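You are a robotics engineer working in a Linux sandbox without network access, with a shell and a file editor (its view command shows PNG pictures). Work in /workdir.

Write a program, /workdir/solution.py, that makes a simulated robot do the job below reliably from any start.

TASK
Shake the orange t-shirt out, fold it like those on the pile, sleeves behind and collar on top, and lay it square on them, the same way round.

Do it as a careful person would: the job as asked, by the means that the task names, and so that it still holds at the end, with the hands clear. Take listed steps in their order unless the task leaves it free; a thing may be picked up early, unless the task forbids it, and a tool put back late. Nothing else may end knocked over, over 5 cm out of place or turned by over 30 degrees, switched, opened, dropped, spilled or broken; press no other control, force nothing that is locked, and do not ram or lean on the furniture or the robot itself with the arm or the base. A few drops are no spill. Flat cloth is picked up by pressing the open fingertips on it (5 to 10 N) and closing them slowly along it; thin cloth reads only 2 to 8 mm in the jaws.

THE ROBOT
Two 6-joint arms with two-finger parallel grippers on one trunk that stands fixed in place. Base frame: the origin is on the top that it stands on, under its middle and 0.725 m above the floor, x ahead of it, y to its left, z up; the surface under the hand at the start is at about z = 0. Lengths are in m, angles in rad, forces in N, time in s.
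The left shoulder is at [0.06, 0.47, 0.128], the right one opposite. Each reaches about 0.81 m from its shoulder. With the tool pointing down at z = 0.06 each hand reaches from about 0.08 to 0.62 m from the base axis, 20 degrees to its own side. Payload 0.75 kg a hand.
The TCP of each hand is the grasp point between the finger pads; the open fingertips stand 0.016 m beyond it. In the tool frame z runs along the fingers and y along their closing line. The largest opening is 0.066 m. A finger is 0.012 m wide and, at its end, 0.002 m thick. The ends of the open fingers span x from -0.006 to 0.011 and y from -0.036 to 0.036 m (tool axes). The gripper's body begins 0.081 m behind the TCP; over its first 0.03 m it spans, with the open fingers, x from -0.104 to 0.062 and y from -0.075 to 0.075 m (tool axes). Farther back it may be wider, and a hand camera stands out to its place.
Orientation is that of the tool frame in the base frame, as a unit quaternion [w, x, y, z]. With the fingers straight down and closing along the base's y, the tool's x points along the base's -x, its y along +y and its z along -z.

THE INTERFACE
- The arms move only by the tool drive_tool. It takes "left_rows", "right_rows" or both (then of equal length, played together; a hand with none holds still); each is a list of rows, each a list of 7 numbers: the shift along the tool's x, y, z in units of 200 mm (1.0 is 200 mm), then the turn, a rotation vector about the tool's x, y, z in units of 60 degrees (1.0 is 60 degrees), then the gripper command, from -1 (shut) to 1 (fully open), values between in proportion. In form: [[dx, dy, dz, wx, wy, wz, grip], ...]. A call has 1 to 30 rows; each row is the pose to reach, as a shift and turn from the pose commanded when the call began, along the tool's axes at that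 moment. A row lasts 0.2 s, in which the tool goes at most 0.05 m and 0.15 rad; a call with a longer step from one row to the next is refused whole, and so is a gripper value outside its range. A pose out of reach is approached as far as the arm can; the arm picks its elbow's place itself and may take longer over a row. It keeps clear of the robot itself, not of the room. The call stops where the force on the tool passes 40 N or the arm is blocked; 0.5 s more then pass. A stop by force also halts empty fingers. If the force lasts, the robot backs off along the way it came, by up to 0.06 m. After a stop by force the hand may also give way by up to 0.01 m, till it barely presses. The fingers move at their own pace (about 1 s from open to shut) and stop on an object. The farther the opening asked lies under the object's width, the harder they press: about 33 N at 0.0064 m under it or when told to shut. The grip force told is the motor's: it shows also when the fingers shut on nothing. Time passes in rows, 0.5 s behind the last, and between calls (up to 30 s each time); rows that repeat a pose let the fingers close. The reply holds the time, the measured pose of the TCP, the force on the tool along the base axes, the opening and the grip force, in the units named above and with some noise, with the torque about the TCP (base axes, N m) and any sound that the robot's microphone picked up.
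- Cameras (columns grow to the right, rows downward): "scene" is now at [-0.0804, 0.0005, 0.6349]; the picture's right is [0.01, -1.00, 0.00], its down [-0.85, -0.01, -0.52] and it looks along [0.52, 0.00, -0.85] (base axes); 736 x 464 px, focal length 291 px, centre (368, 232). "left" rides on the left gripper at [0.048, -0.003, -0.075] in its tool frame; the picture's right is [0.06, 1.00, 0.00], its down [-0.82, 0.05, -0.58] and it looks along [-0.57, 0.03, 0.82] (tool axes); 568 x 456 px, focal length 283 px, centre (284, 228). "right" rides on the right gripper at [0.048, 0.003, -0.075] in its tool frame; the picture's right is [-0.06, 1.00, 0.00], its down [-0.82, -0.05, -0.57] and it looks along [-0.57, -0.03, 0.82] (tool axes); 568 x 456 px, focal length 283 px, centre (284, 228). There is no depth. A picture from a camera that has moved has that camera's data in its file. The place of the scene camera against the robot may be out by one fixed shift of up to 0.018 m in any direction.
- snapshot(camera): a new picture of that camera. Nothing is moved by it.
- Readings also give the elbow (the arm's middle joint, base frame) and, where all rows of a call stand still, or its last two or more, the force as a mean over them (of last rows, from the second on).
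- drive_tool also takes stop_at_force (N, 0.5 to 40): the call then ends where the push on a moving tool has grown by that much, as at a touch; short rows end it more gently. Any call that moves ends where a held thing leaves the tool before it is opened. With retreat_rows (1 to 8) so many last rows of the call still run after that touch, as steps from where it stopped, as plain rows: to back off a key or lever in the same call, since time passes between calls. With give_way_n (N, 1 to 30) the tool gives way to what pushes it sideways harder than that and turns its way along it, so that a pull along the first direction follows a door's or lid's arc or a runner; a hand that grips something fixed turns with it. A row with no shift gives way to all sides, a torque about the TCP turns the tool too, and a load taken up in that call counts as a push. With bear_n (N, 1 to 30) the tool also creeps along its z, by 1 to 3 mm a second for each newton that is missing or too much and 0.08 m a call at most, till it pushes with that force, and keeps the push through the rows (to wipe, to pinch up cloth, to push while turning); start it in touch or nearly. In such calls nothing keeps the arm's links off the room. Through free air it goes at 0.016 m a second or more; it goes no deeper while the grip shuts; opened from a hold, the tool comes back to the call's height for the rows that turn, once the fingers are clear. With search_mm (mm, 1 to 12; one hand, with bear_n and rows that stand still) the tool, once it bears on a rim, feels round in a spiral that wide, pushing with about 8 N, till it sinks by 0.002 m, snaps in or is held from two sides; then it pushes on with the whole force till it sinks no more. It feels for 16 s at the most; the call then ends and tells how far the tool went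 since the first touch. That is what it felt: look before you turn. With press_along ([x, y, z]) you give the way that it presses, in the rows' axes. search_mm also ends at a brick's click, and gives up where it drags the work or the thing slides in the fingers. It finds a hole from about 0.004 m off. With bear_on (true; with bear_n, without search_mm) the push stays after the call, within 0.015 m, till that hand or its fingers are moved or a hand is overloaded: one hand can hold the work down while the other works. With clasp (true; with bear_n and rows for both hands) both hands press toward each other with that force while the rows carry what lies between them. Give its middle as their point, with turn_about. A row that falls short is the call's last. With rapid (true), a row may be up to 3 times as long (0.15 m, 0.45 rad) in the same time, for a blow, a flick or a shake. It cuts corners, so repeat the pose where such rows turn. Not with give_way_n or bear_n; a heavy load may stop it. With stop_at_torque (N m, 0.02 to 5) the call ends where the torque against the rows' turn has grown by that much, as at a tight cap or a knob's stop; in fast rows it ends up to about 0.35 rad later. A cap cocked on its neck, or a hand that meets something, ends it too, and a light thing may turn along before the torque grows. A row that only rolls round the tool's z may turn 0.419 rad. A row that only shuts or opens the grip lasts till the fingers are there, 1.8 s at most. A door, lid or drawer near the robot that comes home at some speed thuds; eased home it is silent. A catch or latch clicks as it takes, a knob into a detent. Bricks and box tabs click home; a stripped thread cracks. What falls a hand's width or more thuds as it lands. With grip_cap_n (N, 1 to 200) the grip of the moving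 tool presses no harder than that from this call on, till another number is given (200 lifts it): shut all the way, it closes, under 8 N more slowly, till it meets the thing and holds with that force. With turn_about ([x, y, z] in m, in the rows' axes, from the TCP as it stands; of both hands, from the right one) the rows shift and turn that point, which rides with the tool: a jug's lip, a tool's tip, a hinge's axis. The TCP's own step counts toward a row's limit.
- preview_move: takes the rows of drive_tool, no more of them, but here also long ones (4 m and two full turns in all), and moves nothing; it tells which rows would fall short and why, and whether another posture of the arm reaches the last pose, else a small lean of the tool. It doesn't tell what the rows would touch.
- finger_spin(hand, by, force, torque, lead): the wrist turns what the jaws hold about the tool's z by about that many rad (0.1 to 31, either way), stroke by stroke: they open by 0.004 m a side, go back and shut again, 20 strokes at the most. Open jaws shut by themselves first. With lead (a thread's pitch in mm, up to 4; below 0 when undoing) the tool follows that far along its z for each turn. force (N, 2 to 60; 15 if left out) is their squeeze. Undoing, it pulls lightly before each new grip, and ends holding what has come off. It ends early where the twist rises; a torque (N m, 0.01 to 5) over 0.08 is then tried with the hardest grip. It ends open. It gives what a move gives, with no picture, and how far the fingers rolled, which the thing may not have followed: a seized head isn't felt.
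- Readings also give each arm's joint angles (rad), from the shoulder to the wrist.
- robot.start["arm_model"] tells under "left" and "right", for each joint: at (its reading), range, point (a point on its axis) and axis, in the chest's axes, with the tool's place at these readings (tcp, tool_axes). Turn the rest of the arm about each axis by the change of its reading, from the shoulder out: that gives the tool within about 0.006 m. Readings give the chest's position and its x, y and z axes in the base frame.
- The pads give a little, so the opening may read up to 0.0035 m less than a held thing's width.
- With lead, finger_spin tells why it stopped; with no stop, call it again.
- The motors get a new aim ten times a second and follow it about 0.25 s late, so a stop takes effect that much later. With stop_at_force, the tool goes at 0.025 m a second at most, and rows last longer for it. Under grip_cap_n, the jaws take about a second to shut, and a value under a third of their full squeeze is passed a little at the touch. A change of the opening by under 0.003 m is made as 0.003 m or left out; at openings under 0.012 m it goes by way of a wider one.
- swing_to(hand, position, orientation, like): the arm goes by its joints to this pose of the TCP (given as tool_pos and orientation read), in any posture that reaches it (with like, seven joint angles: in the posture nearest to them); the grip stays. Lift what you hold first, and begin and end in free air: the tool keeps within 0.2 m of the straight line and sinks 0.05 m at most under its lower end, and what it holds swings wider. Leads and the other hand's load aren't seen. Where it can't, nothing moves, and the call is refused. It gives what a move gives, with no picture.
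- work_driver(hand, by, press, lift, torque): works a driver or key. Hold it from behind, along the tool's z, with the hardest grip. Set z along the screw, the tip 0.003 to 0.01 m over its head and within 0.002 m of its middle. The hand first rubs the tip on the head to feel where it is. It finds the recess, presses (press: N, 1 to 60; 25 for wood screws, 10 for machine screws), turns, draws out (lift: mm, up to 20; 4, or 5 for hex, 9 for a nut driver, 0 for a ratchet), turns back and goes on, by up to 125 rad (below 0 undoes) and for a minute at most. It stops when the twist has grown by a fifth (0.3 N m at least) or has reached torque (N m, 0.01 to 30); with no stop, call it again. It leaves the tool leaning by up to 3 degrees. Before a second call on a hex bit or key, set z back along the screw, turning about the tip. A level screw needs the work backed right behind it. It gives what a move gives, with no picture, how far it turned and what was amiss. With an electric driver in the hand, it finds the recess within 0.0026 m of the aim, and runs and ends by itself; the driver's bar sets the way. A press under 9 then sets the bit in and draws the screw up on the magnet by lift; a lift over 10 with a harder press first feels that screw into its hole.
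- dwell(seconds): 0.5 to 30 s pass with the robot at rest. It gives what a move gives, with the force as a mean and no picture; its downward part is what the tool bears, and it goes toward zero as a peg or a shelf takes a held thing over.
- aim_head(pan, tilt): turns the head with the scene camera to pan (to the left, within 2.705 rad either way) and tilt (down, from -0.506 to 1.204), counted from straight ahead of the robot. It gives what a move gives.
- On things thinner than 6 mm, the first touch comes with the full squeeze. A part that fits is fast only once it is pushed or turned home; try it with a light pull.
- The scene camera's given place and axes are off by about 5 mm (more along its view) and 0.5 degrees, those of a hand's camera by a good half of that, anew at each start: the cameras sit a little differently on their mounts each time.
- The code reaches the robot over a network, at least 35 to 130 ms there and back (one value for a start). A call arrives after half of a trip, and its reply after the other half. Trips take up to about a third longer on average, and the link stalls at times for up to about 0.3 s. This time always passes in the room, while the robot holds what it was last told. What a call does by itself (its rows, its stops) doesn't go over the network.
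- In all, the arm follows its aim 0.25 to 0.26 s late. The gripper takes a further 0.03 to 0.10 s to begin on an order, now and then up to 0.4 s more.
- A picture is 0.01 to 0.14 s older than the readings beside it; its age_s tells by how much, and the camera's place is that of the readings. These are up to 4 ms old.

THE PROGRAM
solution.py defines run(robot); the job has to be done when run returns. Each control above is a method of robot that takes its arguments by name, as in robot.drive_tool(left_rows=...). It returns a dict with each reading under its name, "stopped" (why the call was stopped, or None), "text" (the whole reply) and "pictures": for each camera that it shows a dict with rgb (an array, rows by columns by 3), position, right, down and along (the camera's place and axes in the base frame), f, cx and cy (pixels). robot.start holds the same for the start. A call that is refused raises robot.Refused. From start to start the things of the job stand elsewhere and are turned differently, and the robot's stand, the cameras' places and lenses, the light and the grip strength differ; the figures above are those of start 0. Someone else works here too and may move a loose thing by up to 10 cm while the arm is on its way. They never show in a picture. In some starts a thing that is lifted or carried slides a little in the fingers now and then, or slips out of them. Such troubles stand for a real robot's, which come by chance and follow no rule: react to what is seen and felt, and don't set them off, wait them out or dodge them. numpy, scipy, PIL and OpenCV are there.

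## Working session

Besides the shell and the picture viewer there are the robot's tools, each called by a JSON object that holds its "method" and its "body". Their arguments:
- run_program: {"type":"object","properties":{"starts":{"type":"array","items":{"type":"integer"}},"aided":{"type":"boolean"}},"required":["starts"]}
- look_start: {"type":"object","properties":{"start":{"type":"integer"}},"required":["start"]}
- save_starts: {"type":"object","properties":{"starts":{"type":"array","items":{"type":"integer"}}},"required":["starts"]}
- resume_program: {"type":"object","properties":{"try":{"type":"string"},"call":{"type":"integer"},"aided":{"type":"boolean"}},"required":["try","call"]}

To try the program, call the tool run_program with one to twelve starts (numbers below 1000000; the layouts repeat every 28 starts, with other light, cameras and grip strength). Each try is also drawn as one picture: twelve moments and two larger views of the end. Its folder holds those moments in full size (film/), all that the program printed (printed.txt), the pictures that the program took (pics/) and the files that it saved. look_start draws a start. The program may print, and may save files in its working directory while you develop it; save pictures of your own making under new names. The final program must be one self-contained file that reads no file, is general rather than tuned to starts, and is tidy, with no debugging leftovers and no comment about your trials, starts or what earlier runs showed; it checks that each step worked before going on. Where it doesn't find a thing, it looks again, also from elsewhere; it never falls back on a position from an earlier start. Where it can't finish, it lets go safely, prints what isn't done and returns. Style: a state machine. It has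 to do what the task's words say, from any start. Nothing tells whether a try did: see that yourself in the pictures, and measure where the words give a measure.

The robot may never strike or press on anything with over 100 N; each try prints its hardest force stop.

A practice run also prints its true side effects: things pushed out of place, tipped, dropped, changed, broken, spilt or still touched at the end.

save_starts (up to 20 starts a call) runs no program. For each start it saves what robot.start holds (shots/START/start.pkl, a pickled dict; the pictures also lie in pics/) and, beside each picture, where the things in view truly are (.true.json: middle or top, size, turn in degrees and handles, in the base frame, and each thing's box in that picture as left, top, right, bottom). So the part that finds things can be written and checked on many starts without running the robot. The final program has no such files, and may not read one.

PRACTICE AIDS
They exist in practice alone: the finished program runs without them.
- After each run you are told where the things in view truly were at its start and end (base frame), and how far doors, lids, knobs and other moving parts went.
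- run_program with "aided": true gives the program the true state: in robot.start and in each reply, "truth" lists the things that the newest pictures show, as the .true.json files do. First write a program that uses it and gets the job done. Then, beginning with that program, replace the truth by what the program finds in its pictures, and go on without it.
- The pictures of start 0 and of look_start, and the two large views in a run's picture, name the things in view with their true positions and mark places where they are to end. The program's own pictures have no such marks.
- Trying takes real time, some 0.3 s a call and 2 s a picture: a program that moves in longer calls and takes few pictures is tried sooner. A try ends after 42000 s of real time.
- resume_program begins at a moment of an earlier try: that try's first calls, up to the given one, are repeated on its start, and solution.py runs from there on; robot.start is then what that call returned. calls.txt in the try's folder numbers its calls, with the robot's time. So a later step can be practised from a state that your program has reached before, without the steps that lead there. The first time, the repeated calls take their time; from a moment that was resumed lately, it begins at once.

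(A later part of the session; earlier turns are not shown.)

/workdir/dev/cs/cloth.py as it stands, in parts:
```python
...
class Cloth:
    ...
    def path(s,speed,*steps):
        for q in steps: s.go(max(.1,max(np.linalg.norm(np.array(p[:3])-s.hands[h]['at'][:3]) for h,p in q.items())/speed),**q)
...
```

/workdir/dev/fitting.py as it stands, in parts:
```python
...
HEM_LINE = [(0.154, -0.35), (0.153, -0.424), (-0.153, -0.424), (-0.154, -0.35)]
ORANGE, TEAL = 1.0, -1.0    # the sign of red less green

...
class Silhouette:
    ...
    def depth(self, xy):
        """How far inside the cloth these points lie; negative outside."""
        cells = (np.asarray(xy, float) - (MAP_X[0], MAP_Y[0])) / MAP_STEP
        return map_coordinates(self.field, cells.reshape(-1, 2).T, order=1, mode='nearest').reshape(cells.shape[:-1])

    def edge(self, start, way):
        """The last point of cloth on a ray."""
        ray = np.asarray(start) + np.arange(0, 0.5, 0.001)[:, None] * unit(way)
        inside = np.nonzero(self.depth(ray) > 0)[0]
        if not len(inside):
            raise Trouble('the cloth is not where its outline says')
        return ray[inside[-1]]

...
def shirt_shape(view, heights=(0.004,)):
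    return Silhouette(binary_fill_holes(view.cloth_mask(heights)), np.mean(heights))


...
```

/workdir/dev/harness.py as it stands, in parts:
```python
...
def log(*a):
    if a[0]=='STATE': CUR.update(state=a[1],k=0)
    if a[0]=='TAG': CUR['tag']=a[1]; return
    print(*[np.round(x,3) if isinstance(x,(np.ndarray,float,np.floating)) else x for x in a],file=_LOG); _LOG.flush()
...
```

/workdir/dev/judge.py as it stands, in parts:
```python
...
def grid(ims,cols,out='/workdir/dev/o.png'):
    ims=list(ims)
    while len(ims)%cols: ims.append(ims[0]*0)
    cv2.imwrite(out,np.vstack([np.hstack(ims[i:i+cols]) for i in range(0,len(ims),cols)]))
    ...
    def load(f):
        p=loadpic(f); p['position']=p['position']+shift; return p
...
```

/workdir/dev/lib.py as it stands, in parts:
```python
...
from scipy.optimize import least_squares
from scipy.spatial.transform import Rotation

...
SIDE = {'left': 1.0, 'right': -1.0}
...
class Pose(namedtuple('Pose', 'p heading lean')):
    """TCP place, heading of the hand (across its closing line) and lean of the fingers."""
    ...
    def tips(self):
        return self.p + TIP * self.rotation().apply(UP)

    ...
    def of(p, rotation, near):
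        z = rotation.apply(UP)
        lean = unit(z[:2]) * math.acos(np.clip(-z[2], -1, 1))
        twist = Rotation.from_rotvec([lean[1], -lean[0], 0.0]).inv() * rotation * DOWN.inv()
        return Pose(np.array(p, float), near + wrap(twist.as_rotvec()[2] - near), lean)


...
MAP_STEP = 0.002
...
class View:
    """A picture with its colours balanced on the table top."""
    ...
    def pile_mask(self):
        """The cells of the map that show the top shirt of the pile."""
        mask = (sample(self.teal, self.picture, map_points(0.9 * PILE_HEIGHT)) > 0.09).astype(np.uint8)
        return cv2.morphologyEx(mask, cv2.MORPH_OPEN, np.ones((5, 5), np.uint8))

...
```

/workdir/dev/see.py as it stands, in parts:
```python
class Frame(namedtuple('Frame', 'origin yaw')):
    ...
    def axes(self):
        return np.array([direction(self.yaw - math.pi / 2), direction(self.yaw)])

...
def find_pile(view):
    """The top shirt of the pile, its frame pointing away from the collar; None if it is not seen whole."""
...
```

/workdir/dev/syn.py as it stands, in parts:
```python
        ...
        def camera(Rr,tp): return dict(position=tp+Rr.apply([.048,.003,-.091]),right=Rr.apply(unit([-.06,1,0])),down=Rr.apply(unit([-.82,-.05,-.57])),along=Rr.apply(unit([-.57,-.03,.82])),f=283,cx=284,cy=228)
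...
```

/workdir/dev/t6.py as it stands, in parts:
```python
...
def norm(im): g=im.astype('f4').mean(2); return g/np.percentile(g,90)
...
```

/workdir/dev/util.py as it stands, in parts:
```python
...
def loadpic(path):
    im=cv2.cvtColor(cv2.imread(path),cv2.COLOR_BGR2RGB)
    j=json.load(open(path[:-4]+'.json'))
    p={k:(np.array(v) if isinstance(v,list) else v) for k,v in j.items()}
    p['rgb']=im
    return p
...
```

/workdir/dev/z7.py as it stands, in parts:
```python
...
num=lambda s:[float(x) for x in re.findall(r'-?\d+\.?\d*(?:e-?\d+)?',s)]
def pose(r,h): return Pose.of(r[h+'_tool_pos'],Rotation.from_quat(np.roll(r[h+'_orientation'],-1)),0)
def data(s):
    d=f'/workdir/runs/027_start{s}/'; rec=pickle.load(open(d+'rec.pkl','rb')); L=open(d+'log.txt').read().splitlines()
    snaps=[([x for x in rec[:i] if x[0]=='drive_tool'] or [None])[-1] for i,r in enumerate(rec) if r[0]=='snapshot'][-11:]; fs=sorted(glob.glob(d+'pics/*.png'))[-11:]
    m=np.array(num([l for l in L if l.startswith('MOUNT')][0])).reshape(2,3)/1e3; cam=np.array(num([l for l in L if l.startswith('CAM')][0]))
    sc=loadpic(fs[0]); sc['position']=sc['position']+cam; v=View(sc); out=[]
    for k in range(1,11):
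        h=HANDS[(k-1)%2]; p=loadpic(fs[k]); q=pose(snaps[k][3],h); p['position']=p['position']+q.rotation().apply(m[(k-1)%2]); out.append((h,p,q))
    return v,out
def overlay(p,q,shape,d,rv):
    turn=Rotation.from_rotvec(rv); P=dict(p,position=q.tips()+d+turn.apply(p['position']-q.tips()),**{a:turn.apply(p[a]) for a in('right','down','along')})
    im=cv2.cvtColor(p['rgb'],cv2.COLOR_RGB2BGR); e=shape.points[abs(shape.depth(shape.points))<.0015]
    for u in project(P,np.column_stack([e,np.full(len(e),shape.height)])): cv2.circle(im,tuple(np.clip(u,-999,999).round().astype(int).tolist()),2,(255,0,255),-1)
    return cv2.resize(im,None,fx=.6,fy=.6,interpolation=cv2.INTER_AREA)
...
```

View /workdir/dev/o.png

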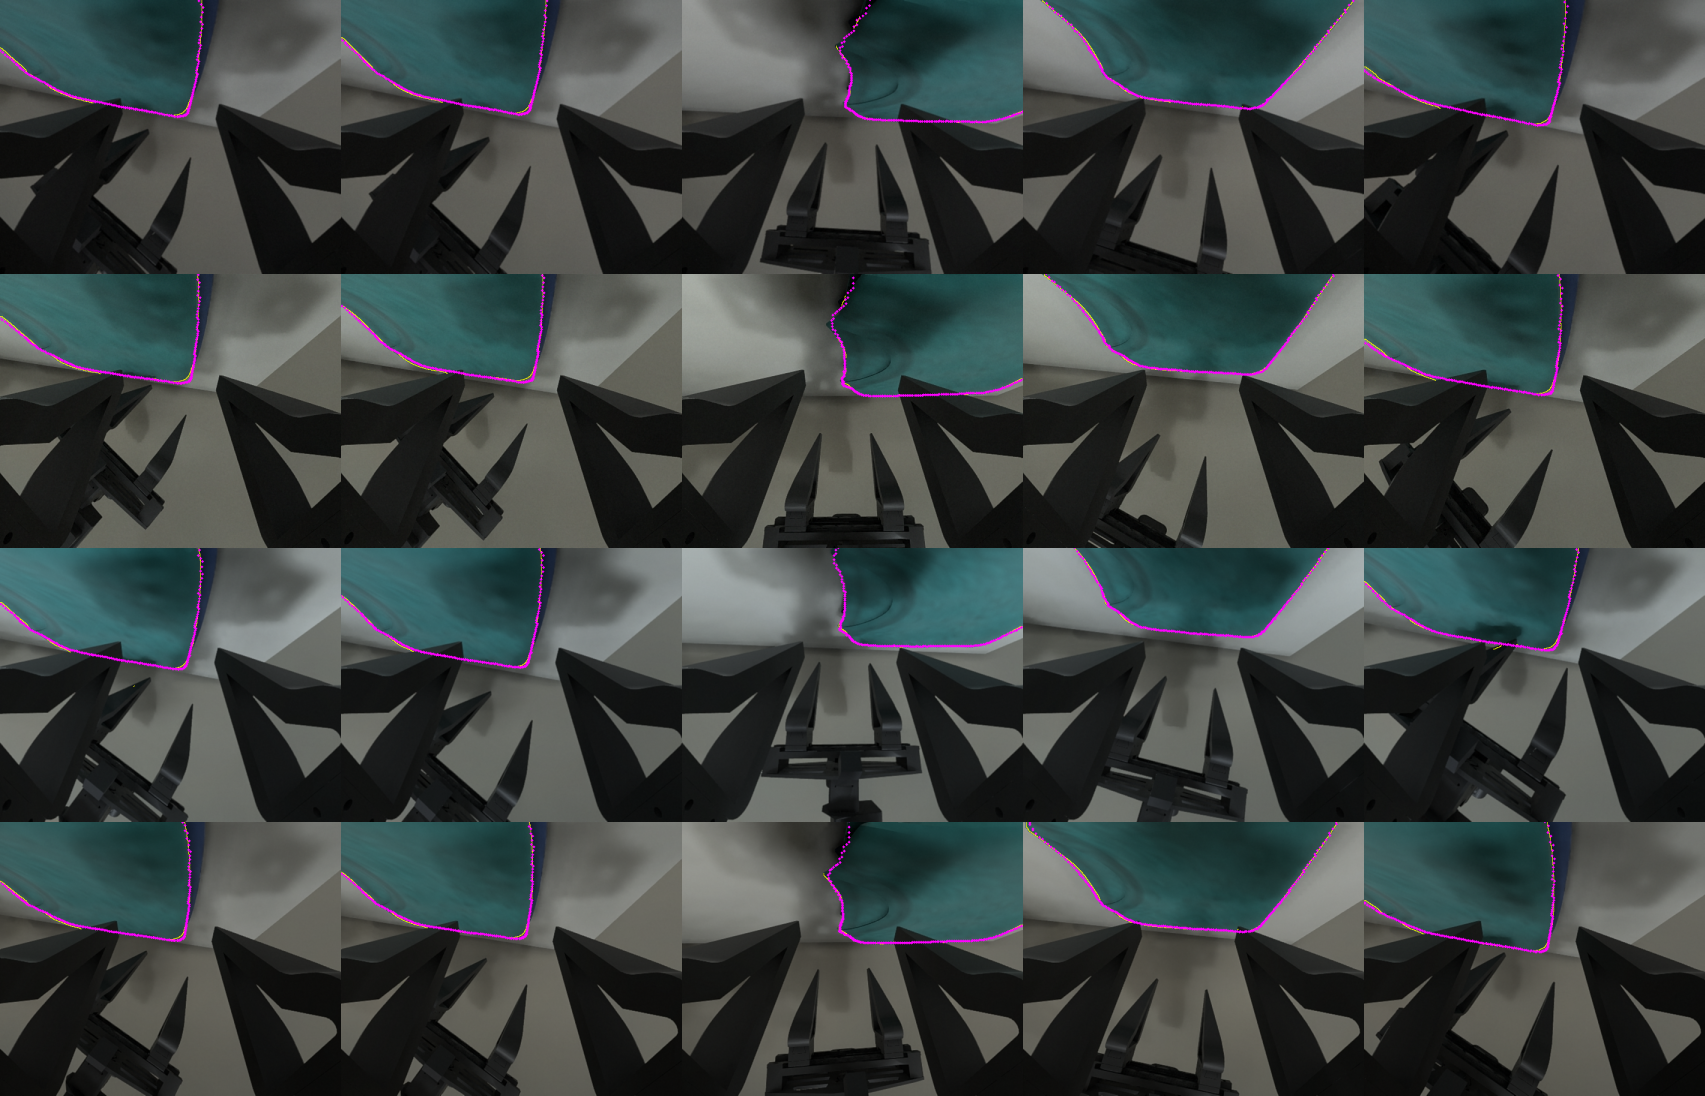

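```bash
cd /workdir/dev; cat replay.py; grep -n "def hand_error" -A32 fitting_023.py; grep -n "hand_error" -B8 -A4 job_023.py | head -60; cat z4.py
```

```text
"""replay.py run [starts]: feeds an unaided try's pictures to the logging build of that version; writes tags.pkl and log.txt"""
import sys,os,glob,pickle,re,numpy as np,io,contextlib
sys.path.insert(0,'/workdir/dev')
from fake import Fake
from util import loadpic
run_=sys.argv[1]; ver=os.environ.get('VER',run_)
src=''.join(open(f'/workdir/dev/{f}').read() for f in ('head.py',f'lib_{ver}.py',f'see_{ver}.py',f'fitting_{ver}.py',f'job_{ver}.py'))
src=src.replace("def peek(self, tag): log('TAG', tag); self.robot.snapshot(camera='scene')","def peek(self, tag): pass").replace('robot = dev_start(robot)','pass')
SS=[int(a) for a in sys.argv[2].split(',')] if len(sys.argv)>2 else sorted(int(d.split('start')[1]) for d in glob.glob(f'/workdir/runs/{run_}_start*'))
for s in SS:
    d=f'/workdir/runs/{run_}_start{s}'; files=sorted(f for f in glob.glob(d+'/pics/*.png') if not os.path.basename(f).startswith('000'))
    times=[float(l.split()[1]) for l in open(d+'/calls.txt') if 'snapshot' in l]
    L=open(d+'/log.txt','w'); tags=[]; cur={'state':'','k':0}
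    def log(*a):
        if a[0]=='STATE': cur.update(state=a[1],k=0)
        if a[0] not in('AT','PINCH','GAPS'): print(*[np.round(x,3) if isinstance(x,(np.ndarray,float,np.floating)) else x for x in a],file=L)
    G={'log':log}; exec(src,G)
    class F(Fake):
        i=0
        def snapshot(f,camera):
            if f.i>=len(files): raise SystemExit
            fn=files[f.i]; assert camera in os.path.basename(fn),(fn,camera,cur)
            f.clock=times[f.i]; f.i+=1; tag=cur['state']+(str(cur['k']) if cur['k'] else ''); cur['k']+=1
            tags.append((tag,fn)); log('  LOOK',tag,os.path.basename(fn),f.clock)
            r=f.rep(); r['pictures']={camera:loadpic(fn)}; return r
    out=io.StringIO()
    try:
        with contextlib.redirect_stdout(out): G['run'](F(s%28))
    except (SystemExit,AssertionError) as e: print(s,'out of step',e)
    mine=[l for l in out.getvalue().splitlines() if not l.startswith('  call')]
    print(s,'same' if mine==open(d+'/printed.txt').read().splitlines() else ('differs',mine),len(tags),len(files))
    L.close(); pickle.dump(tags,open(d+'/tags.pkl','wb'))
77:def hand_error(picture, tips, shape):
78-    """How far the fingertips truly lie from where they are read, by the cloth's outline in the hand's camera."""
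79-    r, g, b = cv2.split(cv2.GaussianBlur(picture['rgb'].astype(np.float32), (0, 0), 1.2))
80-    cloth = cv2.morphologyEx(((r - g) / (r + g + b + 20) > 0.15).astype(np.uint8), cv2.MORPH_OPEN, np.ones((5, 5)))
81-    table = (g > 0.5 * np.percentile(g, 97)) & (cloth == 0)
82-    outline = cloth - cv2.erode(cloth, np.ones((3, 3)))
83-    v, u = np.nonzero(outline * cv2.dilate(table.astype(np.uint8), np.ones((9, 9))))
84-    rays = picture['along'] + (np.outer(u + 0.5 - picture['cx'], picture['right'])
85-                               + np.outer(v + 0.5 - picture['cy'], picture['down'])) / picture['f']
86-
87-    def hits(q):
88-        turn = Rotation.from_rotvec(q[3:])
89-        eye, ways = tips + q[:3] + turn.apply(picture['position'] - tips), turn.apply(rays)
90-        return eye[:2] + ways[:, :2] * (0.004 - eye[2]) / np.minimum(ways[:, 2:], -0.01)
91-
92-    if len(rays) > 100:
93-        rays = rays[(np.linalg.norm(hits(np.zeros(6)) - tips[:2], axis=1) < 0.16) & (abs(shape.depth(hits(np.zeros(6)))) < 0.03)]
94-    if len(rays) < 100:
95-        return np.zeros(2)
96-    likely = np.array([0.012, 0.012, 0.006, 0.06, 0.06, 0.06])
97-    q = np.zeros(6)
98-    for blur in (0.008, 0.002):
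99-        q = least_squares(lambda q: np.append(np.arcsinh(shape.depth(hits(q)) / blur) * math.sqrt(40 / len(rays)), q / likely),
100-                          q, x_scale=likely, max_nfev=30).x
101-    fitting = np.mean(abs(shape.depth(hits(q))) < 0.003)
102-    log('SIGHT', 1e3 * q[:3], np.degrees(q[3:]), len(rays), fitting)  #dev
103-    return q[:2] * (fitting > 0.6 and np.linalg.norm(q[:2]) < 0.03)
173-        return Packet(np.array([(2 * middle + neck) / 3, near]), right - left, flaw, fill)
174-
175-    # ---- handling
176-
177-    def sighted(self, hand, pose, shape):
178-        """The pose corrected by what the hand's own camera shows of the shirt's outline from just above it."""
179-        self.arms.move(speed=0.2, **{hand: [pose.moved(at(-0.01 * direction(pose.heading), 0.035))] * 2})
180-        picture = self.robot.snapshot(camera=hand)['pictures'][hand]
181:        return pose.moved(-at(hand_error(picture, self.arms.measured(hand).tips(), shape), 0.0))
182-
183-    def take(self, poses, opening=0.04, shape=None):
184-        """Pinches the cloth up at these poses, exactly if its shape is given, and makes sure that each hand holds it."""
185-        arms = self.arms
import pickle,glob,time,sys
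log=lambda *a:print(*[np.round(x,2) if isinstance(x,(np.ndarray,float)) else x for x in a])
exec(open('lib.py').read()); exec(open('see.py').read()); exec(open('fitting.py').read())
from util import loadpic
from judge import grid
d='/workdir/runs/026_start117/'; rec=pickle.load(open(d+'rec.pkl','rb'))
snaps=[[x for x in rec[:i] if x[0]=='drive_tool'][-1] for i,r in enumerate(rec) if r[0]=='snapshot']; fs=sorted(glob.glob(d+'pics/*.png'))
print(len(snaps),len(fs),list(snaps[0][3]))
def pose(r,h): return Pose.of(r[h+'_tool_pos'],Rotation.from_quat(np.roll(r[h+'_orientation'],-1)),0)
sc=loadpic(fs[2]); sc['position']=sc['position']+camera_error(loadpic('/workdir/runs/023_start117/pics/002_scene.png'))
for z in(.008,.012):
  shape=Silhouette(View(sc),(z,),True); S=direction(math.radians(61.8)); ims=[]
  for k in(3,4,5,6):
    p=loadpic(fs[k]); h=fs[k][:-4].split('_')[-1]; q=pose(snaps[k][3],h)
    p0=loadpic(glob.glob(f'/workdir/runs/023_start117/pics/000_{h}.png')[0]); st=pickle.load(open('/workdir/shots/5/start.pkl','rb'))
    m=mount_error(dict(p,rgb=p0['rgb']),q); p['position']=p['position']+q.rotation().apply(m)
    e=hand_error(p,q.tips(),shape); print(fs[k][-13:],'mount',(1e3*m).round(1),'s %.1f t %.1f'%(1e3*e@S,1e3*e@[S[1],-S[0]]))

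Q=[]; log=lambda *a:Q.append(a)
shape=Silhouette(View(sc),(.01,),True); ims=[]
for k in(3,5):
    P={};T={};F={}
    for j,h in enumerate(HANDS):
        p=loadpic(fs[k+j]); q=pose(snaps[k][3],h); p0=loadpic(f'/workdir/runs/023_start117/pics/000_{h}.png')
        p['position']=p['position']+q.rotation().apply(mount_error(dict(p,rgb=p0['rgb']),q)); hand_error(p,q.tips(),shape)
        d,turn=Q[-1][1]/1e3,Rotation.from_rotvec(np.radians(Q[-1][2]))
        P[h]=dict(p,position=q.tips()+d+turn.apply(p['position']-q.tips()),**{a:turn.apply(p[a]) for a in('right','down','along')})
        T[h]=[q.tips()+d+(turn*q.rotation()).apply([x,y,0]) for x in(-.001,.0088) for y in(-.028,.028)]; F[h]=[q.tips()+q.rotation().apply([x,y,0]) for x in(-.001,.0088) for y in(-.028,.028)]
    for h in HANDS:
        im=cv2.cvtColor(P[h]['rgb'],cv2.COLOR_RGB2BGR)
        for o in HANDS:
            for u in project(P[h],np.array(T[o])): cv2.circle(im,tuple(np.clip(u,-999,999).round().astype(int).tolist()),2,(0,255,0),-1)
        e=shape.points[abs(shape.depth(shape.points))<.0015]
        for u in project(P[h],np.column_stack([e,np.full(len(e),.011)])): cv2.circle(im,tuple(np.clip(u,-999,999).round().astype(int).tolist()),1,(255,255,0),-1)
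        ims.append(im)
grid(ims,2)
```

```bash
cd /workdir/dev; cat harness.py variants.py; cat ids.py | head -20; cat dry.py; cat z1.py
```

```text
import pickle as _pk, time as _t
_LOG=open('log.txt','w'); V={}; CUR={'state':'','tag':None,'k':0}
def log(*a):
    if a[0]=='STATE': CUR.update(state=a[1],k=0)
    if a[0]=='TAG': CUR['tag']=a[1]; return
    print(*[np.round(x,3) if isinstance(x,(np.ndarray,float,np.floating)) else x for x in a],file=_LOG); _LOG.flush()
class Spy:
    def __init__(s,robot):
        s.r=robot; s.start=robot.start; s.Refused=robot.Refused; s.n=0; s.rec=[]; s.truth=robot.start.get('truth'); s.arms=None; s.t0=_t.time()
    def shirt(s):
        T=[x for x in (s.truth or []) if 'orange' in x['name']]
        return T[0] if T else None
    def __getattr__(s,name):
        def f(**kw):
            if name=='snapshot':
                tag=CUR['tag']; CUR['tag']=None
                if not tag: tag=CUR['state']+(str(CUR['k']) if CUR['k'] else ''); CUR['k']+=1
                CUR['last']=tag; log('LOOK',tag)
            cmd={h:(q.p.copy(),q.rotation().as_quat()) for h,q in s.arms.pose.items()} if s.arms else None
            rep=getattr(s.r,name)(**kw); s.n+=1
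            if rep.get('truth'): s.truth=rep['truth']
            s.rec.append((name,kw,cmd,{k:v for k,v in rep.items() if k not in('pictures','text')}))
            if name=='snapshot':
                _pk.dump(s.rec,open('rec.pkl','wb')); T=s.shirt()
                log(f'  #{s.n} snap',kw['camera'],*([T['own_corners'],T['neck'],T['lies_open']] if T else []))
            elif name=='drive_tool':
                hs=[h for h in HANDS if h+'_rows' in kw]
                log(f'  #{s.n} t={rep["clock"]} ({_t.time()-s.t0:.0f}s) n={len(kw[hs[0]+"_rows"])}',*[k for k in kw if 'rows' not in k and k!='press_along'],*[f'| {h[0]} {np.round(rep[h+"_tool_pos"],3).tolist()} F{rep[h+"_force"]} w{rep[h+"_width"]}' for h in hs],rep['stopped'] or '')
            return rep
        return f
def dev_start(robot):
    V.clear(); V.update(variant(start_id(robot))); log('VARIANT',V); globals().update({k:v for k,v in V.items() if k.isupper()})
    spy=Spy(robot)
    if not all(h in robot.start.get('pictures',{}) for h in HANDS):
        spy.start=dict(robot.start,pictures={h:h for h in HANDS}); globals()['mount_error']=lambda h,q: np.array(globals().get('MOUNTS',{}).get(h,(0,0,0)))
    return spy

def variant(s):
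    return {}
IDS={0: [0.3348, 0.3858, 0.3, -0.4705], 1: [0.3162, 0.4204, 0.2932, -0.4114], 2: [0.2607, 0.3864, 0.3002, -0.4698], 3: [0.3218, 0.3705, 0.3004, -0.4696], 4: [0.3367, 0.4742, 0.3003, -0.4701], 5: [0.2766, 0.3146, 0.2932, -0.4118], 6: [0.3072, 0.3771, 0.2931, -0.4114], 7: [0.2504, 0.3364, 0.2932, -0.4116], 8: [0.2974, 0.3705, 0.3002, -0.4693], 9: [0.3227, 0.4957, 0.3003, -0.4697], 10: [0.3268, 0.4486, 0.293, -0.4118], 11: [0.3253, 0.4488, 0.2934, -0.4118], 12: [0.2862, 0.4403, 0.3003, -0.4695], 13: [0.3512, 0.4587, 0.2929, -0.4114], 14: [0.3593, 0.4638, 0.3006, -0.4699], 15: [0.3702, 0.428, 0.3006, -0.4705], 16: [0.2763, 0.3517, 0.3001, -0.4706], 17: [0.2765, 0.3551, 0.3006, -0.4688], 18: [0.2754, 0.4204, 0.3003, -0.4707], 19: [0.3133, 0.4843, 0.2931, -0.4116], 20: [0.2832, 0.3732, 0.3001, -0.4699], 21: [0.2606, 0.3285, 0.2932, -0.4114], 22: [0.2795, 0.428, 0.3004, -0.4702], 23: [0.2862, 0.3067, 0.3002, -0.4701], 24: [0.3411, 0.438, 0.2932, -0.4118], 25: [0.3831, 0.4622, 0.2933, -0.4117], 26: [0.355, 0.4297, 0.3002, -0.4692], 27: [0.2902, 0.3399, 0.3004, -0.4697]}
def start_id(robot):
    v=np.array(list(robot.start['left_tool_pos'][:2])+list(robot.start['right_tool_pos'][:2]))
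    return min(IDS,key=lambda k:np.abs(v-IDS[k]).sum())
import os; os.chdir('/tmp')
import sys; sys.path.insert(0,'/workdir/dev')
from fake import *
src=open(os.environ.get('SRC','/workdir/solution.py')).read()
exec(src)
def mirr(line): return [(-t, s) for t, s in line[::-1]]
def poly(pts,hole=None):
    m=np.zeros(map_points(0).shape[:2],np.uint8)
    for p,c in((pts,1),(hole,0)):
        if p is not None: cv2.fillPoly(m,[((np.array(p)-(MAP_X[0],MAP_Y[0]))/MAP_STEP)[:,::-1].round().astype(np.int32)],c)
    return m
NECK,COLLAR,SEAM,CUFF,CUFF_END,ARMPIT,HEM=(0,-.014),(.053,0),(.147,-.057),(.25,-.128),(.202,-.19),(.158,-.179),(.153,-.424)
half=[NECK,(0.03,-0.01),COLLAR,(.066,-.012),SEAM,CUFF,CUFF_END,ARMPIT,HEM]; full=np.array(half+mirr(half)); kite=np.array([(0,-.11),(.02,-.13),(0,-.17),(-.02,-.13)])
strip=[NECK,(0.03,-0.01),COLLAR,(0.093,-0.026),(0.093,-0.424)]; strip=np.array(strip+mirr(strip))
packet=[NECK,(0.03,-0.01),COLLAR,(0.093,-0.026),(0.093,-0.226)]; packet=np.array(packet+mirr(packet))
def box(x,y,r=0.012): return poly([(x-r,y-r),(x+r,y-r),(x+r,y+r),(x-r,y+r)])
def shirt(anchor,xy,yaw,front=True):
    F=Frame(np.zeros(2),R(yaw)); F=Frame(np.array(xy)-F.xy(anchor),R(yaw)); return poly(F.xy(full),F.xy(kite) if front else None)
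FAIL=os.environ.get('FAIL','').split(',')
_log=log; _init=Job.__init__
hand_error=lambda *a: np.array([0.004,-0.003])
for sid in map(int,sys.argv[1:]):
    print('=====',sid); cnt={}; JOB=[None]
    Ls=iter([0.39,0.55]*35); View.hanging_length=lambda s,p: next(Ls)
    def mask(s,z=0):
        t=CUR['last']; cnt[t]=cnt.get(t,0)+1; A=JOB[0].arms
        if t in FAIL and cnt[t]<=int(os.environ.get('TIMES',1)): return box(.3,.1,.06) if not t.startswith('insp') else box(.45,-.09,.09)
        if t.startswith('find_tips'): return box(.17,.12) if A.opening['right']==0 else box(.17,-.06)
        if t=='spread':
            H=np.array([(.1,.3),(.3,.3),(.3,.08),(.24,-.03),(.1,-.13)])
            return poly(H*[1,-1]+[0,.17] if os.environ.get('COLLAR') and cnt[t]==1 else H)
        if t=='change_hands': return poly([(.2,.15),(.24,.13),(.3,-.08),(.24,-.3),(.15,-.13)])
        if t=='take_sleeve': return box(.28,.28)
        if t=='take_hem': return shirt(HEM,(.3,.3),202)
        if t.startswith(('lay_by_diagonal','take_shoulder')): return shirt((.093,-.044),(.19,0),float(os.environ.get('YAW',205)))
        if t.startswith(('check_strip','fold_sides','gauge')): F=Frame(STRIP.xy(0,-.215),STRIP.yaw+math.pi); return poly(F.xy(strip*(float(os.environ.get('W',.87)),1.02)),F.xy(kite))
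        if t.startswith(('drape','release','inspect')):
            P=JOB[0].pile.frame; F=Frame(P.xy(0.03*bool(os.environ.get('OFF'))*(cnt[t]==1)*(t=='drape1'),-.114),P.yaw+math.pi); return poly(F.xy(packet),F.xy(kite))
        if t.startswith('pick_up') and cnt.get('inspect'): P=JOB[0].pile.frame; return box(*P.origin,.09)
        return box(.15,.13,.08)
    View.cloth_mask=mask
    View.shows_print=lambda s,*a: not(os.environ.get('BACK') and CUR['last'].startswith('take_shoulder') and cnt.get('take_shoulder',0)<2); View.creases=lambda s,*a: 1e-3*(CUR['last']==os.environ.get('CREASE') and cnt[CUR['last']]<=int(os.environ.get('TIMES',1)))
    f=Fake(sid); pic=__import__('util').loadpic(f'/workdir/runs/023_start{112+sid%12}/pics/002_scene.png'); f.pics=lambda c: pic
    Spy.shirt=lambda s: None
    def init(s,r): _init(s,r); JOB[0]=s; globals().update(eval(os.environ.get('G','{}'))); V.update(eval(os.environ.get('G','{}')))
    Job.__init__=init
    def log(*a):
        _log(*a)
        if a[0]=='STATE' and os.environ.get('V'): print('      ',a[1],round(f.clock))
        if a[0] in('TROUBLE','GAPS') or a[0] in('SHOULDER','HEM','STRIP','PACKET','SPREAD','FINAL','HELD','YOKE') and os.environ.get('V'): print(*a)
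    f.pile=find_pile(View(pic)).frame; f.wall=find_pile(View(pic)).frame.origin@[.707,-.707]+.188; run(f); print('       end',round(f.clock))
import glob,re,numpy as np,math
num=lambda s:[float(x) for x in re.findall(r'-?\d+\.?\d*(?:e-?\d+)?',s)]
rows=[]
for d in sorted(glob.glob('/workdir/runs/02[013]_start*')):
    run=d.split('/')[-1][:3]; st=''; L=Rr=None; strip=None
    for l in open(d+'/log.txt'):
        if l.startswith('STATE'): st=l.split()[1]
        if l.startswith('SIGHT'):
            v=num(l)
            if v[-1]>.6:
                if st=='take_hem': L=v[:6]
                else: Rr=v[:6]
        if l.startswith('STRIP'):
            v=num(l); strip=dict(o=v[:2],yaw=v[2],neck=num(l.split('neck')[1])[0] if 'neck' in l else 0,cr=num(l.split('creases')[1])[0] if 'creases' in l else 0)
        if l.startswith('PACKET') and strip:
            v=num(l); mid=(v[0]+v[1])/2; neck=num(l.split('neck')[1])[0]-(0.004 if run!='023' else 0)
            w=v[1]-v[0]-(0 if run=='023' else .193)
            rows.append((d[-12:],strip['yaw'],L,Rr,neck-.5*mid-strip['neck']-(.002 if run=='020' else 0),mid,w,strip['cr'],strip['o'])); strip=None
S=np.array([math.cos(1.1),math.sin(1.1)]); T=np.array([S[1],-S[0]])
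X=[];Y=[]
for n,yaw,L,Rr,sk,mid,w,cr,o in rows:
    f=lambda v:'   -     -  ' if v is None else '%5.1f %5.1f '%(np.dot(v[:2],S),np.dot(v[:2],T))
    print(n,'%.1f'%yaw,'L s,t',f(L),'R s,t',f(Rr),'skew %5.1f mid %5.1f w %5.1f cr %.1f'%(1e3*sk,1e3*mid,1e3*w,cr))
    if L and Rr and cr<1.2: X.append([1,yaw-63.5,np.dot(L[:2],S),np.dot(L[:2],T),np.dot(Rr[:2],S),np.dot(Rr[:2],T)]); Y.append([1e3*sk,1e3*mid])
X=np.array(X);Y=np.array(Y); print(len(X),Y.mean(0),Y.std(0))
for cols in([0,1],[0,4],[0,2,4],[0,1,4],[0,2,3,4,5],[0,1,2,3,4,5]):
    b=np.linalg.lstsq(X[:,cols],Y,rcond=None)[0]; r=Y-X[:,cols]@b; print(cols,b.T.round(2).tolist(),(r.std(0)*math.sqrt(len(X)/(len(X)-len(cols)))).round(1))
```

```bash
cd /workdir/dev; cp fitting.py fitting_027.py; python3 - <<'EOF'
s=open('fitting.py').read()
i=s.index('def hand_error')
s=s[:i]+'''def outline_rays(picture, colour):
    """The directions in which a hand's camera sees the outline of a garment, except where a finger bounds it."""
    r, g, b = cv2.split(cv2.GaussianBlur(picture['rgb'].astype(np.float32), (0, 0), 1.2))
    red, blue = (r - g) / (r + g + b + 20), (b - g) / (r + g + b + 20) > 0.08
    cloth = cv2.morphologyEx(((red / colour > 1) & ~blue).astype(np.uint8), cv2.MORPH_OPEN, np.ones((5, 5)))
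    beside = (((g > 0.5 * np.percentile(g, 97)) | blue) & (cloth == 0)).astype(np.uint8)
    v, u = np.nonzero((cloth - cv2.erode(cloth, np.ones((3, 3)))) * cv2.dilate(beside, np.ones((9, 9))))
    rays = picture['along'] + (np.outer(u + 0.5 - picture['cx'], picture['right'])
                               + np.outer(v + 0.5 - picture['cy'], picture['down'])) / picture['f']
    return rays[::3] / np.linalg.norm(rays[::3], axis=1, keepdims=True)


def hand_error(picture, tips, shape, colour):
    """How far the fingertips truly lie from where they are read, by a garment's outline in the hand's camera."""
    rays, outline = outline_rays(picture, colour), shape.outline()
    rays = rays[rays[:, 2] < -0.2]
    if len(rays) < 30 or not len(outline):
        return np.zeros(2)

    def misfit(q):
        turn = Rotation.from_rotvec(q[3:])
        ways = outline - tips - q[:3] - turn.apply(picture['position'] - tips)
        return KDTree(ways / np.linalg.norm(ways, axis=1, keepdims=True)).query(turn.apply(rays))[0]

    likely = np.array([0.012, 0.012, 0.006, 0.06, 0.06, 0.06])
    q = np.zeros(6)
    for blur in (0.06, 0.015):
        q = least_squares(lambda q: np.append(np.arcsinh(misfit(q) / blur) * math.sqrt(40 / len(rays)), q / likely),
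                          q, x_scale=likely, max_nfev=30).x
    fitting = np.mean(misfit(q) < 0.025)
    log('SIGHT', 1e3 * q[:3], np.degrees(q[3:]), len(rays), fitting)  #dev
    return q[:2] * (fitting > 0.6 and np.linalg.norm(q[:2]) < 0.03)
'''
s=s.replace("ORANGE, TEAL = 1.0, -1.0    # the sign of red less green","ORANGE, TEAL = 0.15, -0.07  # the least excess of red over green in the shirt, and the most in the pile's top one")
s=s.replace('''    def edge(self, start, way):''','''    def outline(self):
        """Points in space all along the outline."""
        points = self.points[self.depth(self.points) < 0.75 * MAP_STEP]
        inward = np.stack([self.depth(points + d) - self.depth(points - d) for d in MAP_STEP * np.eye(2)], -1) / (2 * MAP_STEP)
        return np.column_stack([points - self.depth(points)[:, None] * inward, np.full(len(points), self.height)])

    def edge(self, start, way):''')
open('fitting.py','w').write(s)
s=open('lib.py').read()
s=s.replace("from scipy.spatial.transform import Rotation","from scipy.spatial import KDTree\nfrom scipy.spatial.transform import Rotation")
open('lib.py','w').write(s)
EOF
cat > z9.py <<'EOF'
import pickle,glob,time,sys,re,os
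Q=[]; log=lambda *a:Q.append(a)
exec(open('lib.py').read()); exec(open('see.py').read()); exec(open('fitting_027.py').read()); old=hand_error; exec(open('fitting.py').read())
os.environ['SOL']='/workdir/dev/solution_023.py'
from util import loadpic
from judge import grid
from z7 import overlay,num,pose
ims=[];DD=[]
for d in sorted(glob.glob('/workdir/runs/021_start*')):
    rec=pickle.load(open(d+'/rec.pkl','rb')); L=open(d+'/log.txt').read().splitlines()
    cam=np.array(num([l for l in L if l.startswith('CAM')][0]))
    fs=sorted(f for f in glob.glob(d+'/pics/*.png') if not os.path.basename(f).startswith('000'))
    snaps=[(r[1]['camera'],([x for x in rec[:i] if x[0]=='drive_tool'] or [None])[-1]) for i,r in enumerate(rec) if r[0]=='snapshot']
    fs=fs[-len(snaps):] if len(fs)>len(snaps) else fs
    for k,(c,dr) in enumerate(snaps):
        if c=='scene': continue
        assert c in os.path.basename(fs[k])
        sc=loadpic(fs[k-1]); sc['position']=sc['position']+cam; shape=shirt_shape(View(sc)); p=loadpic(fs[k]); q=pose(dr[3],c)
        Q.clear(); old(p,q.tips(),shape,1.0); t=time.time(); hand_error(p,q.tips(),shape,ORANGE)
        if len(Q)<2: print(d[-10:],c,Q); continue
        print(d[-10:],c,Q[0][1].round(),Q[1][1].round(),Q[1][2].round(),'%.2f %.2f'%(Q[0][4],Q[1][4]),Q[1][3],'%.2fs'%(time.time()-t)); DD.append(Q[1][1]-Q[0][1])
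        if np.abs(DD[-1][:2]).max()>3 or Q[1][4]<.8: ims+= [overlay(p,q,shape,a[1]/1e3,np.radians(a[2])) for a in Q]
print(np.mean(DD,0),np.std(DD,0))
if ims: grid(ims[:24],6)
EOF
python3 z9.py
```

```text
Traceback (most recent call last):
  File "/workdir/dev/z9.py", line 17, in <module>
    assert c in os.path.basename(fs[k])
                                 ~~^^^
IndexError: list index out of range
```

```bash
cd /workdir/dev; ls ../runs/021_start21 ../runs/021_start21/pics | head -60; grep -c LOOK ../runs/021_start21/log.txt; cat tg.py; ls ../runs/023_start117 ../runs/023_start117/pics
```

```text
../runs/021_start21:
calls.txt
film.png
log.txt
printed.txt
rec.pkl
solution.py
21
"""tg.py run tagregex kind [starts]"""
import pickle
from judge import *
run,tag,kind=sys.argv[1:4]; ims=[]
for s in ([int(a) for a in sys.argv[4].split(',')] if len(sys.argv)>4 else starts(run)):
    fs,load=scenes(run,s); pile=None
    for t,f in pickle.load(open(f'/workdir/runs/{run}_start{s}/tags.pkl','rb')):
        if 'scene' not in f: continue
        if t in('survey','check_strip') and kind=='pile': pile=S['find_pile'](S['View'](load(f))) or pile
        if not re.fullmatch(tag,t): continue
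        p=load(f); res=float(os.environ.get('RES',.0013))
        if kind=='pile': c=pile.frame.origin; yaw=pile.frame.yaw; z=.056; box=((-.16,.16),(-.16,.17)); r=(.0945,.1145)
        elif kind=='strip': c=np.array([.234,-.004]); yaw=math.radians(62); z=.008; box=((-.15,.15),(-.28,.26)); r=(.081,.22)
        else: c=np.array([.25,.05]); yaw=0; z=.004; box=((-.36,.36),(-.25,.3)); r=None
        im,A=rect(p,c,yaw,z,box,res); q=lambda t,s_:(int((t-box[0][0])/res),int((box[1][1]-s_)/res))
        if r: cv2.rectangle(im,q(-r[0],r[1]),q(r[0],-r[1]),(255,255,0),1)
        cv2.putText(im,f'{s} {t[:7]} {os.path.basename(f)[:3]}',(4,16),0,.5,(255,0,255),2); ims.append(im)
grid(ims,int(os.environ.get('COLS',6)))
../runs/023_start117:
calls.txt
film
film.png
log.txt
pics
printed.txt
solution.py
tags.pkl

../runs/023_start117/pics:
000_left.json
000_left.png
000_right.json
000_right.png
000_scene.json
000_scene.png
002_scene.json
002_scene.png
003_scene.json
003_scene.png
010_scene.json
010_scene.png
012_scene.json
012_scene.png
020_scene.json
020_scene.png
022_scene.json
022_scene.png
031_scene.json
031_scene.png
033_scene.json
033_scene.png
043_scene.json
043_scene.png
046_left.json
046_left.png
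058_scene.json
058_scene.png
060_scene.json
060_scene.png
063_right.json
063_right.png
073_scene.json
073_scene.png
080_scene.json
080_scene.png
082_scene.json
082_scene.png
094_scene.json
094_scene.png
096_scene.json
096_scene.pngls: cannot access '../runs/021_start21/pics': No such file or directory
```

```bash
cd /workdir/dev; df -h /workdir | tail -1; cat > z9.py <<'EOF'
import pickle,glob,time,sys,re,os
Q=[]; log=lambda *a:Q.append(a)
exec(open('lib.py').read()); exec(open('see.py').read()); exec(open('fitting_027.py').read()); old=hand_error; exec(open('fitting.py').read())
os.environ['SOL']='/workdir/dev/solution_023.py'
from util import loadpic
from judge import grid
from z7 import overlay,num,pose
ims=[];DD=[]
for s in range(112,124):
    d=f'/workdir/runs/023_start{s}'; L=open(d+'/log.txt').read().splitlines()
    cam=np.array(num([l for l in L if l.startswith('CAM')][0])); T=pickle.load(open(d+'/tags.pkl','rb'))
    for k,(tag,f) in enumerate(T):
        if 'scene' in f: continue
        c=f[:-4].split('_')[-1]; sd=SIDE[c]
        sc=loadpic(T[k-1][1]); sc['position']=sc['position']+cam; shape=shirt_shape(View(sc)); p=loadpic(f)
        rot=Rotation.align_vectors([p['right'],p['down'],p['along']],[[.06*sd,1,0],[-.82,.05*sd,-.575],[-.57,.03*sd,.82]])[0]
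        q=Pose.of(p['position']-rot.apply([.048,-.003*sd,-.075]),rot,0)
        Q.clear(); old(p,q.tips(),shape,1.0); t=time.time(); hand_error(p,q.tips(),shape,ORANGE)
        if len(Q)<2: print(d[-10:],c,Q); continue
        print(d[-10:],c,Q[0][1].round(),Q[1][1].round(),Q[1][2].round(),'%.2f %.2f'%(Q[0][4],Q[1][4]),Q[1][3],'%.2fs'%(time.time()-t)); DD.append(Q[1][1]-Q[0][1])
        if np.abs(DD[-1][:2]).max()>2.5 or Q[1][4]<.8: ims+= [overlay(p,q,shape,a[1]/1e3,np.radians(a[2])) for a in Q]
print(np.mean(DD,0),np.std(DD,0))
if ims: grid(ims[:24],4)
EOF
python3 z9.py
```

```text
/dev/vda        252G  2.6G   79G   4% /
3_start112 left [11. 11. -1.] [ 8.  2. -3.] [ 9. -2. -0.] 1.00 0.98 124 0.07s
3_start112 right [('SIGHT', array([ 1.44790979, 24.70132262,  6.18822497]), array([ 6.27017316,  4.59136445, -0.31714603]), 104, np.float64(1.0))]
3_start113 left [-1.  3. -2.] [-6. -9. -4.] [ 8. -0. -0.] 0.98 0.60 225 0.10s
3_start113 right [  3. -12.  -2.] [-8. -4.  6.] [-10. -14.  -3.] 1.00 0.78 360 0.14s
3_start113 left [-4.  8. -1.] [-0.  3.  1.] [-1.  2. -3.] 1.00 0.79 183 0.10s
3_start113 right [ 0.  2. -0.] [ 8. -9. -3.] [-2.  9. -2.] 1.00 0.95 124 0.07s
3_start113 left [('SIGHT', array([ 0.09957304, -3.40009146,  0.37853364]), array([ 3.12958407,  1.56855552, -1.57224133]), 281, np.float64(0.5836298932384342))]
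3_start113 right [  4. -12.   1.] [-4. -3.  3.] [-11. -13.  -3.] 1.00 0.75 299 0.13s
3_start113 left [-3.  1. -2.] [-2.  8.  2.] [-8. -0. -2.] 0.96 0.41 295 0.10s
3_start113 right [  3. -12.  -0.] [-4. -7.  3.] [ -7. -11.  -3.] 1.00 0.70 307 0.13s
3_start114 left [('SIGHT', array([ 5.42136766,  1.065756  , -2.96514098]), array([ 6.88676081, -1.72868817,  0.10202693]), 110, np.float64(0.990909090909091))]
3_start114 right [ 3.  1. -1.] [3. 5. 6.] [-3.  1. -1.] 1.00 0.65 161 0.13s
3_start115 left [ 9. 18.  1.] [15.  6. -3.] [12.  1.  1.] 0.98 0.98 128 0.08s
3_start115 right [  8. -10.   1.] [-3. -6.  6.] [ -5. -15.  -5.] 1.00 0.72 359 0.18s
3_start115 left [('SIGHT', array([-0.17788429, 13.03211533, -0.21997076]), array([ 2.66563592, -2.06973658,  0.09052216]), 113, np.float64(0.9026548672566371))]
3_start115 left [ 5. 18.  2.] [ 6. 13.  3.] [ 5.  1. -1.] 0.90 0.67 188 0.08s
3_start115 right [ 6. -7.  2.] [-3. -3.  6.] [ -5. -13.  -5.] 1.00 0.79 382 0.12s
3_start116 left [ 6. 12.  1.] [ 6.  2. -6.] [11.  1. -1.] 0.97 0.74 239 0.11s
3_start116 right [0. 2. 2.] [3. 2. 3.] [1. 4. 3.] 1.00 0.91 268 0.13s
3_start117 left [ 8.  3. -1.] [ 7. -6. -3.] [ 6. -3. -6.] 0.96 0.95 171 0.09s
3_start117 right [-0.  2.  1.] [-10.   6.   9.] [ -8. -12.  -2.] 1.00 0.63 293 0.14s
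3_start118 left [13.  2. -2.] [12. -2. -4.] [ 3. -4. -2.] 1.00 0.64 233 0.10s
3_start118 right [10. -5.  1.] [0. 4. 4.] [-11. -14.  -1.] 1.00 0.71 397 0.16s
3_start118 left [('SIGHT', array([ 5.67409793, -3.54898695, -3.59583512]), array([-0.22056288, -3.72111818,  0.11819469]), 101, np.float64(1.0))]
3_start118 right [11. -7. -1.] [16. -6.  0.] [-6.  7.  1.] 1.00 0.90 159 0.11s
3_start118 left [('SIGHT', array([ 5.38866797,  0.66058946, -4.94756792]), array([-0.21057126, -3.06207172, -1.3604427 ]), 181, np.float64(0.8011049723756906))]
3_start118 right [ 8. -3. -0.] [ 5.  5. -1.] [-2.  0.  1.] 1.00 0.94 173 0.09s
3_start118 left [11. -0. -4.] [ 8. -2. -2.] [ 1. -5. -2.] 0.96 0.76 244 0.10s
3_start118 right [10. -4.  1.] [12. -3. -0.] [-0.  3.  1.] 1.00 0.98 266 0.11s
3_start118 left [ 8. -3. -2.] [ 9. -5. -9.] [ 3. -4. -5.] 1.00 0.85 184 0.10s
3_start118 right [ 9. -4. -1.] [11.  1. -2.] [-2.  5.  2.] 1.00 0.98 168 0.11s
3_start119 left [13. 13.  2.] [11.  8.  0.] [ 5. -3. -3.] 0.95 0.91 188 0.08s
3_start119 right [ 2. -7.  0.] [-5.  2.  2.] [-10. -10.  -3.] 1.00 0.74 322 0.12s
3_start119 left [13. 13. -1.] [11.  4. -5.] [11. -5. -1.] 1.00 1.00 97 0.08s
3_start119 right [ 1. -7.  0.] [-4.  1.  3.] [-10.  -9.  -2.] 1.00 0.74 304 0.12s
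3_start120 left [3. 5. 5.] [ 2.  1. -0.] [4. 1. 0.] 0.99 0.90 221 0.07s
3_start120 right [-3.  7.  9.] [ 5. 16.  5.] [ 2. 10. -4.] 0.89 0.98 182 0.10s
3_start120 left [-13.   4.  -3.] [ 1. -1. -2.] [5. 1. 0.] 0.85 0.85 123 0.08s
3_start120 right [ 3.  5. -4.] [ 5.  5. -4.] [-1.  4.  0.] 0.99 0.97 184 0.10s
3_start120 left [1. 6. 1.] [-1.  6. -1.] [ 1. -3.  1.] 0.97 0.89 204 0.08s
3_start120 right [-3.  6.  4.] [ 1. 16.  6.] [ 4.  9. -3.] 0.99 0.99 101 0.10s
3_start120 left [3. 5. 1.] [-1.  6. -0.] [ 1. -4.  1.] 0.92 0.93 181 0.09s
3_start120 right [-3.  6.  2.] [2. 8. 7.] [2. 7. 0.] 1.00 0.99 94 0.11s
3_start121 left [8. 0. 0.] [ 7. -2.  2.] [ 3. -6.  0.] 1.00 0.86 134 0.09s
3_start121 right [ 2. -2. -1.] [ -1. -14.  10.] [-4. -6. -6.] 1.00 0.65 258 0.17s
3_start122 left [ 4.  4. -2.] [ 3. -5. -3.] [ 7. -4.  1.] 0.92 0.95 151 0.11s
3_start122 right [-7. 10.  2.] [-1. 22.  5.] [ 4.  6. -0.] 1.00 0.94 119 0.12s
3_start122 left [ 8.  3. -2.] [ 1. -5. -3.] [ 6. -5.  1.] 1.00 0.95 166 0.11s
3_start122 right [-7. 13.  2.] [-5. 21.  7.] [ 5.  4. -1.] 0.99 1.00 88 0.11s
3_start122 left [7. 2. 0.] [ 1. -9. -7.] [10. -4.  1.] 1.00 0.99 173 0.11s
3_start122 right [('SIGHT', array([-1.68754435, 35.56511449, 10.12315314]), array([-3.40589284,  0.39802505, -2.45637401]), 92, np.float64(0.8695652173913043))]
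3_start123 left [-2. 16. -2.] [-1.  5.  1.] [ 8. -4.  1.] 0.80 0.87 222 0.12s
3_start123 right [ 9. -1. -2.] [2. 6. 3.] [ -9. -12.  -2.] 1.00 0.79 327 0.15s
3_start123 left [ 5. 13.  1.] [ 7. -2. -1.] [12.  0. -1.] 1.00 1.00 159 0.10s
3_start123 right [ 8. -3.  2.] [0. 4. 5.] [ -9. -12.  -3.] 1.00 0.75 330 0.16s
[-1.29016214 -0.60590307  0.65389144] [5.5064584  7.41727537 3.88810173]
```

```bash
cd /workdir/dev; cp fitting.py fitting_kd.py; python3 - <<'EOF'
s=open('fitting.py').read()
i=s.index('def hand_error')
s=s[:i]+'''def hand_error(picture, tips, shape, colour):
    """How far the fingertips truly lie from where they are read, by a garment's outline in the hand's camera."""
    rays = outline_rays(picture, colour)

    def hits(q):
        turn = Rotation.from_rotvec(q[3:])
        eye, ways = tips + q[:3] + turn.apply(picture['position'] - tips), turn.apply(rays)
        return eye[:2] + ways[:, :2] * (shape.height - eye[2]) / np.minimum(ways[:, 2:], -0.01)

    if len(rays) > 100:
        rays = rays[(np.linalg.norm(hits(np.zeros(6)) - tips[:2], axis=1) < RAD) & (abs(shape.depth(hits(np.zeros(6)))) < GATE)]
    if len(rays) < 100:
        return np.zeros(2)
    likely = np.array([0.012, 0.012, 0.006, 0.06, 0.06, 0.06])
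    q = np.zeros(6)
    for blur in (0.008, 0.002):
        q = least_squares(lambda q: np.append(np.arcsinh(shape.depth(hits(q)) / blur) * math.sqrt(40 / len(rays)), q / likely),
                          q, x_scale=likely, max_nfev=30).x
    fitting = np.mean(abs(shape.depth(hits(q))) < 0.003)
    log('SIGHT', 1e3 * q[:3], np.degrees(q[3:]), len(rays), fitting)  #dev
    return q[:2] * (fitting > 0.6 and np.linalg.norm(q[:2]) < 0.03)
'''
s=s.replace("    rays = picture['along'] + (np.outer(u + 0.5 - picture['cx'], picture['right'])\n                               + np.outer(v + 0.5 - picture['cy'], picture['down'])) / picture['f']\n    return rays[::3] / np.linalg.norm(rays[::3], axis=1, keepdims=True)\n","    return picture['along'] + (np.outer(u + 0.5 - picture['cx'], picture['right'])\n                               + np.outer(v + 0.5 - picture['cy'], picture['down'])) / picture['f']\n")
open('fitting.py','w').write(s)
EOF
cat > z10.py <<'EOF'
from z7 import *
import z7
K={'log':z7.log}; exec(open('lib.py').read()+open('see.py').read()+open('fitting_kd.py').read(),K)
DATA=[data(s) for s in range(12)]
def go(fn,Sil,show=0):
    A=[]
    for v,D in DATA:
        shape=Sil(v.pile_mask(),.038); F=find_pile(v).frame; E=[]
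        for h,p,q in D:
            Q.clear(); fn(p,q.tips(),shape,TEAL); a=Q[-1] if Q else (0,np.zeros(3),np.zeros(3),0,0); E.append([*(F.axes()@a[1][:2]),a[1][2],a[4]])
        A.append(E)
    return np.array(A)
np.set_printoptions(precision=1,suppress=True,linewidth=200)
B=go(K['hand_error'],K['Silhouette']); dB=B[:,0::2,1]-B[:,1::2,1]; print('kd',dB.mean(0),dB.std(0),B[:,:,3].min(0))
for rad,gate in((.16,.03),(.2,.05),(.25,.08)):
    z7.RAD,z7.GATE=rad,gate; A=go(hand_error,Silhouette); d=A[:,0::2,1]-A[:,1::2,1]
    print(rad,gate,d.mean(0),d.std(0),'vs kd',(d-dB).std(0),'minfit',A[:,:,3].min(0))
print(d.round()); print(dB.round())
EOF
python3 z10.py
```

```text
kd [-4.7 -4.1  0.2 -2.4 -4. ] [3.8 3.7 7.9 6.4 3.8] [1. 1. 1. 1. 1. 1. 1. 1. 1. 1.]
0.16 0.03 [-7.1 -7.   3.8 -1.7 -5.7] [3.4 3.5 6.4 8.  3.8] vs kd [1.4 1.4 5.6 3.  1. ] minfit [1.  1.  1.  1.  0.  0.9 0.9 0.8 1.  1. ]
0.2 0.05 [-5.7 -5.7  1.9 -2.8 -5.1] [3.8 3.7 7.6 7.  4.2] vs kd [1.8 1.2 2.3 2.6 1. ] minfit [0.9 1.  0.9 1.  0.9 0.9 0.9 0.8 0.9 1. ]
0.25 0.08 [-5.4 -5.2  0.9 -2.8 -4.1] [4.1 3.9 8.2 7.  4.4] vs kd [1.  1.  2.3 2.6 1.2] minfit [0.8 1.  0.9 1.  0.9 0.9 0.9 0.8 0.9 1. ]
[[-10.  -8.  -3.  -7.  -9.]
 [  3.   3.  14.   6.   6.]
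 [ -7.  -6.   5.   1.  -7.]
 [ -1.  -1.  11.   8.   0.]
 [ -1.  -1.   0.   3.  -1.]
 [ -5.  -6.  -5. -14.  -4.]
 [ -8.  -8. -14. -10.  -6.]
 [ -5.  -4.   4.  -4.  -5.]
 [ -7.  -7.  -2.  -3.  -6.]
 [ -9.  -9.  -4.  -1.  -8.]
 [-11. -11.  -8. -14.  -9.]
 [ -4.  -3.  12.   3.  -0.]]
[[ -8.  -6.  -4.  -6.  -8.]
 [  3.   3.  12.   7.   4.]
 [ -6.  -6.   6.  -2.  -6.]
 [ -1.  -1.  10.  11.   0.]
 [ -1.  -1.   4.  -1.   1.]
 [ -5.  -4.  -6.  -8.  -3.]
 [ -5.  -5. -14.  -8.  -6.]
 [ -4.  -3.   2.  -2.  -5.]
 [ -6.  -7.  -4.  -5.  -6.]
 [ -9.  -8.  -0.  -4.  -8.]
 [-11. -11. -11. -13.  -9.]
 [ -3.  -1.   8.   3.  -2.]]
```

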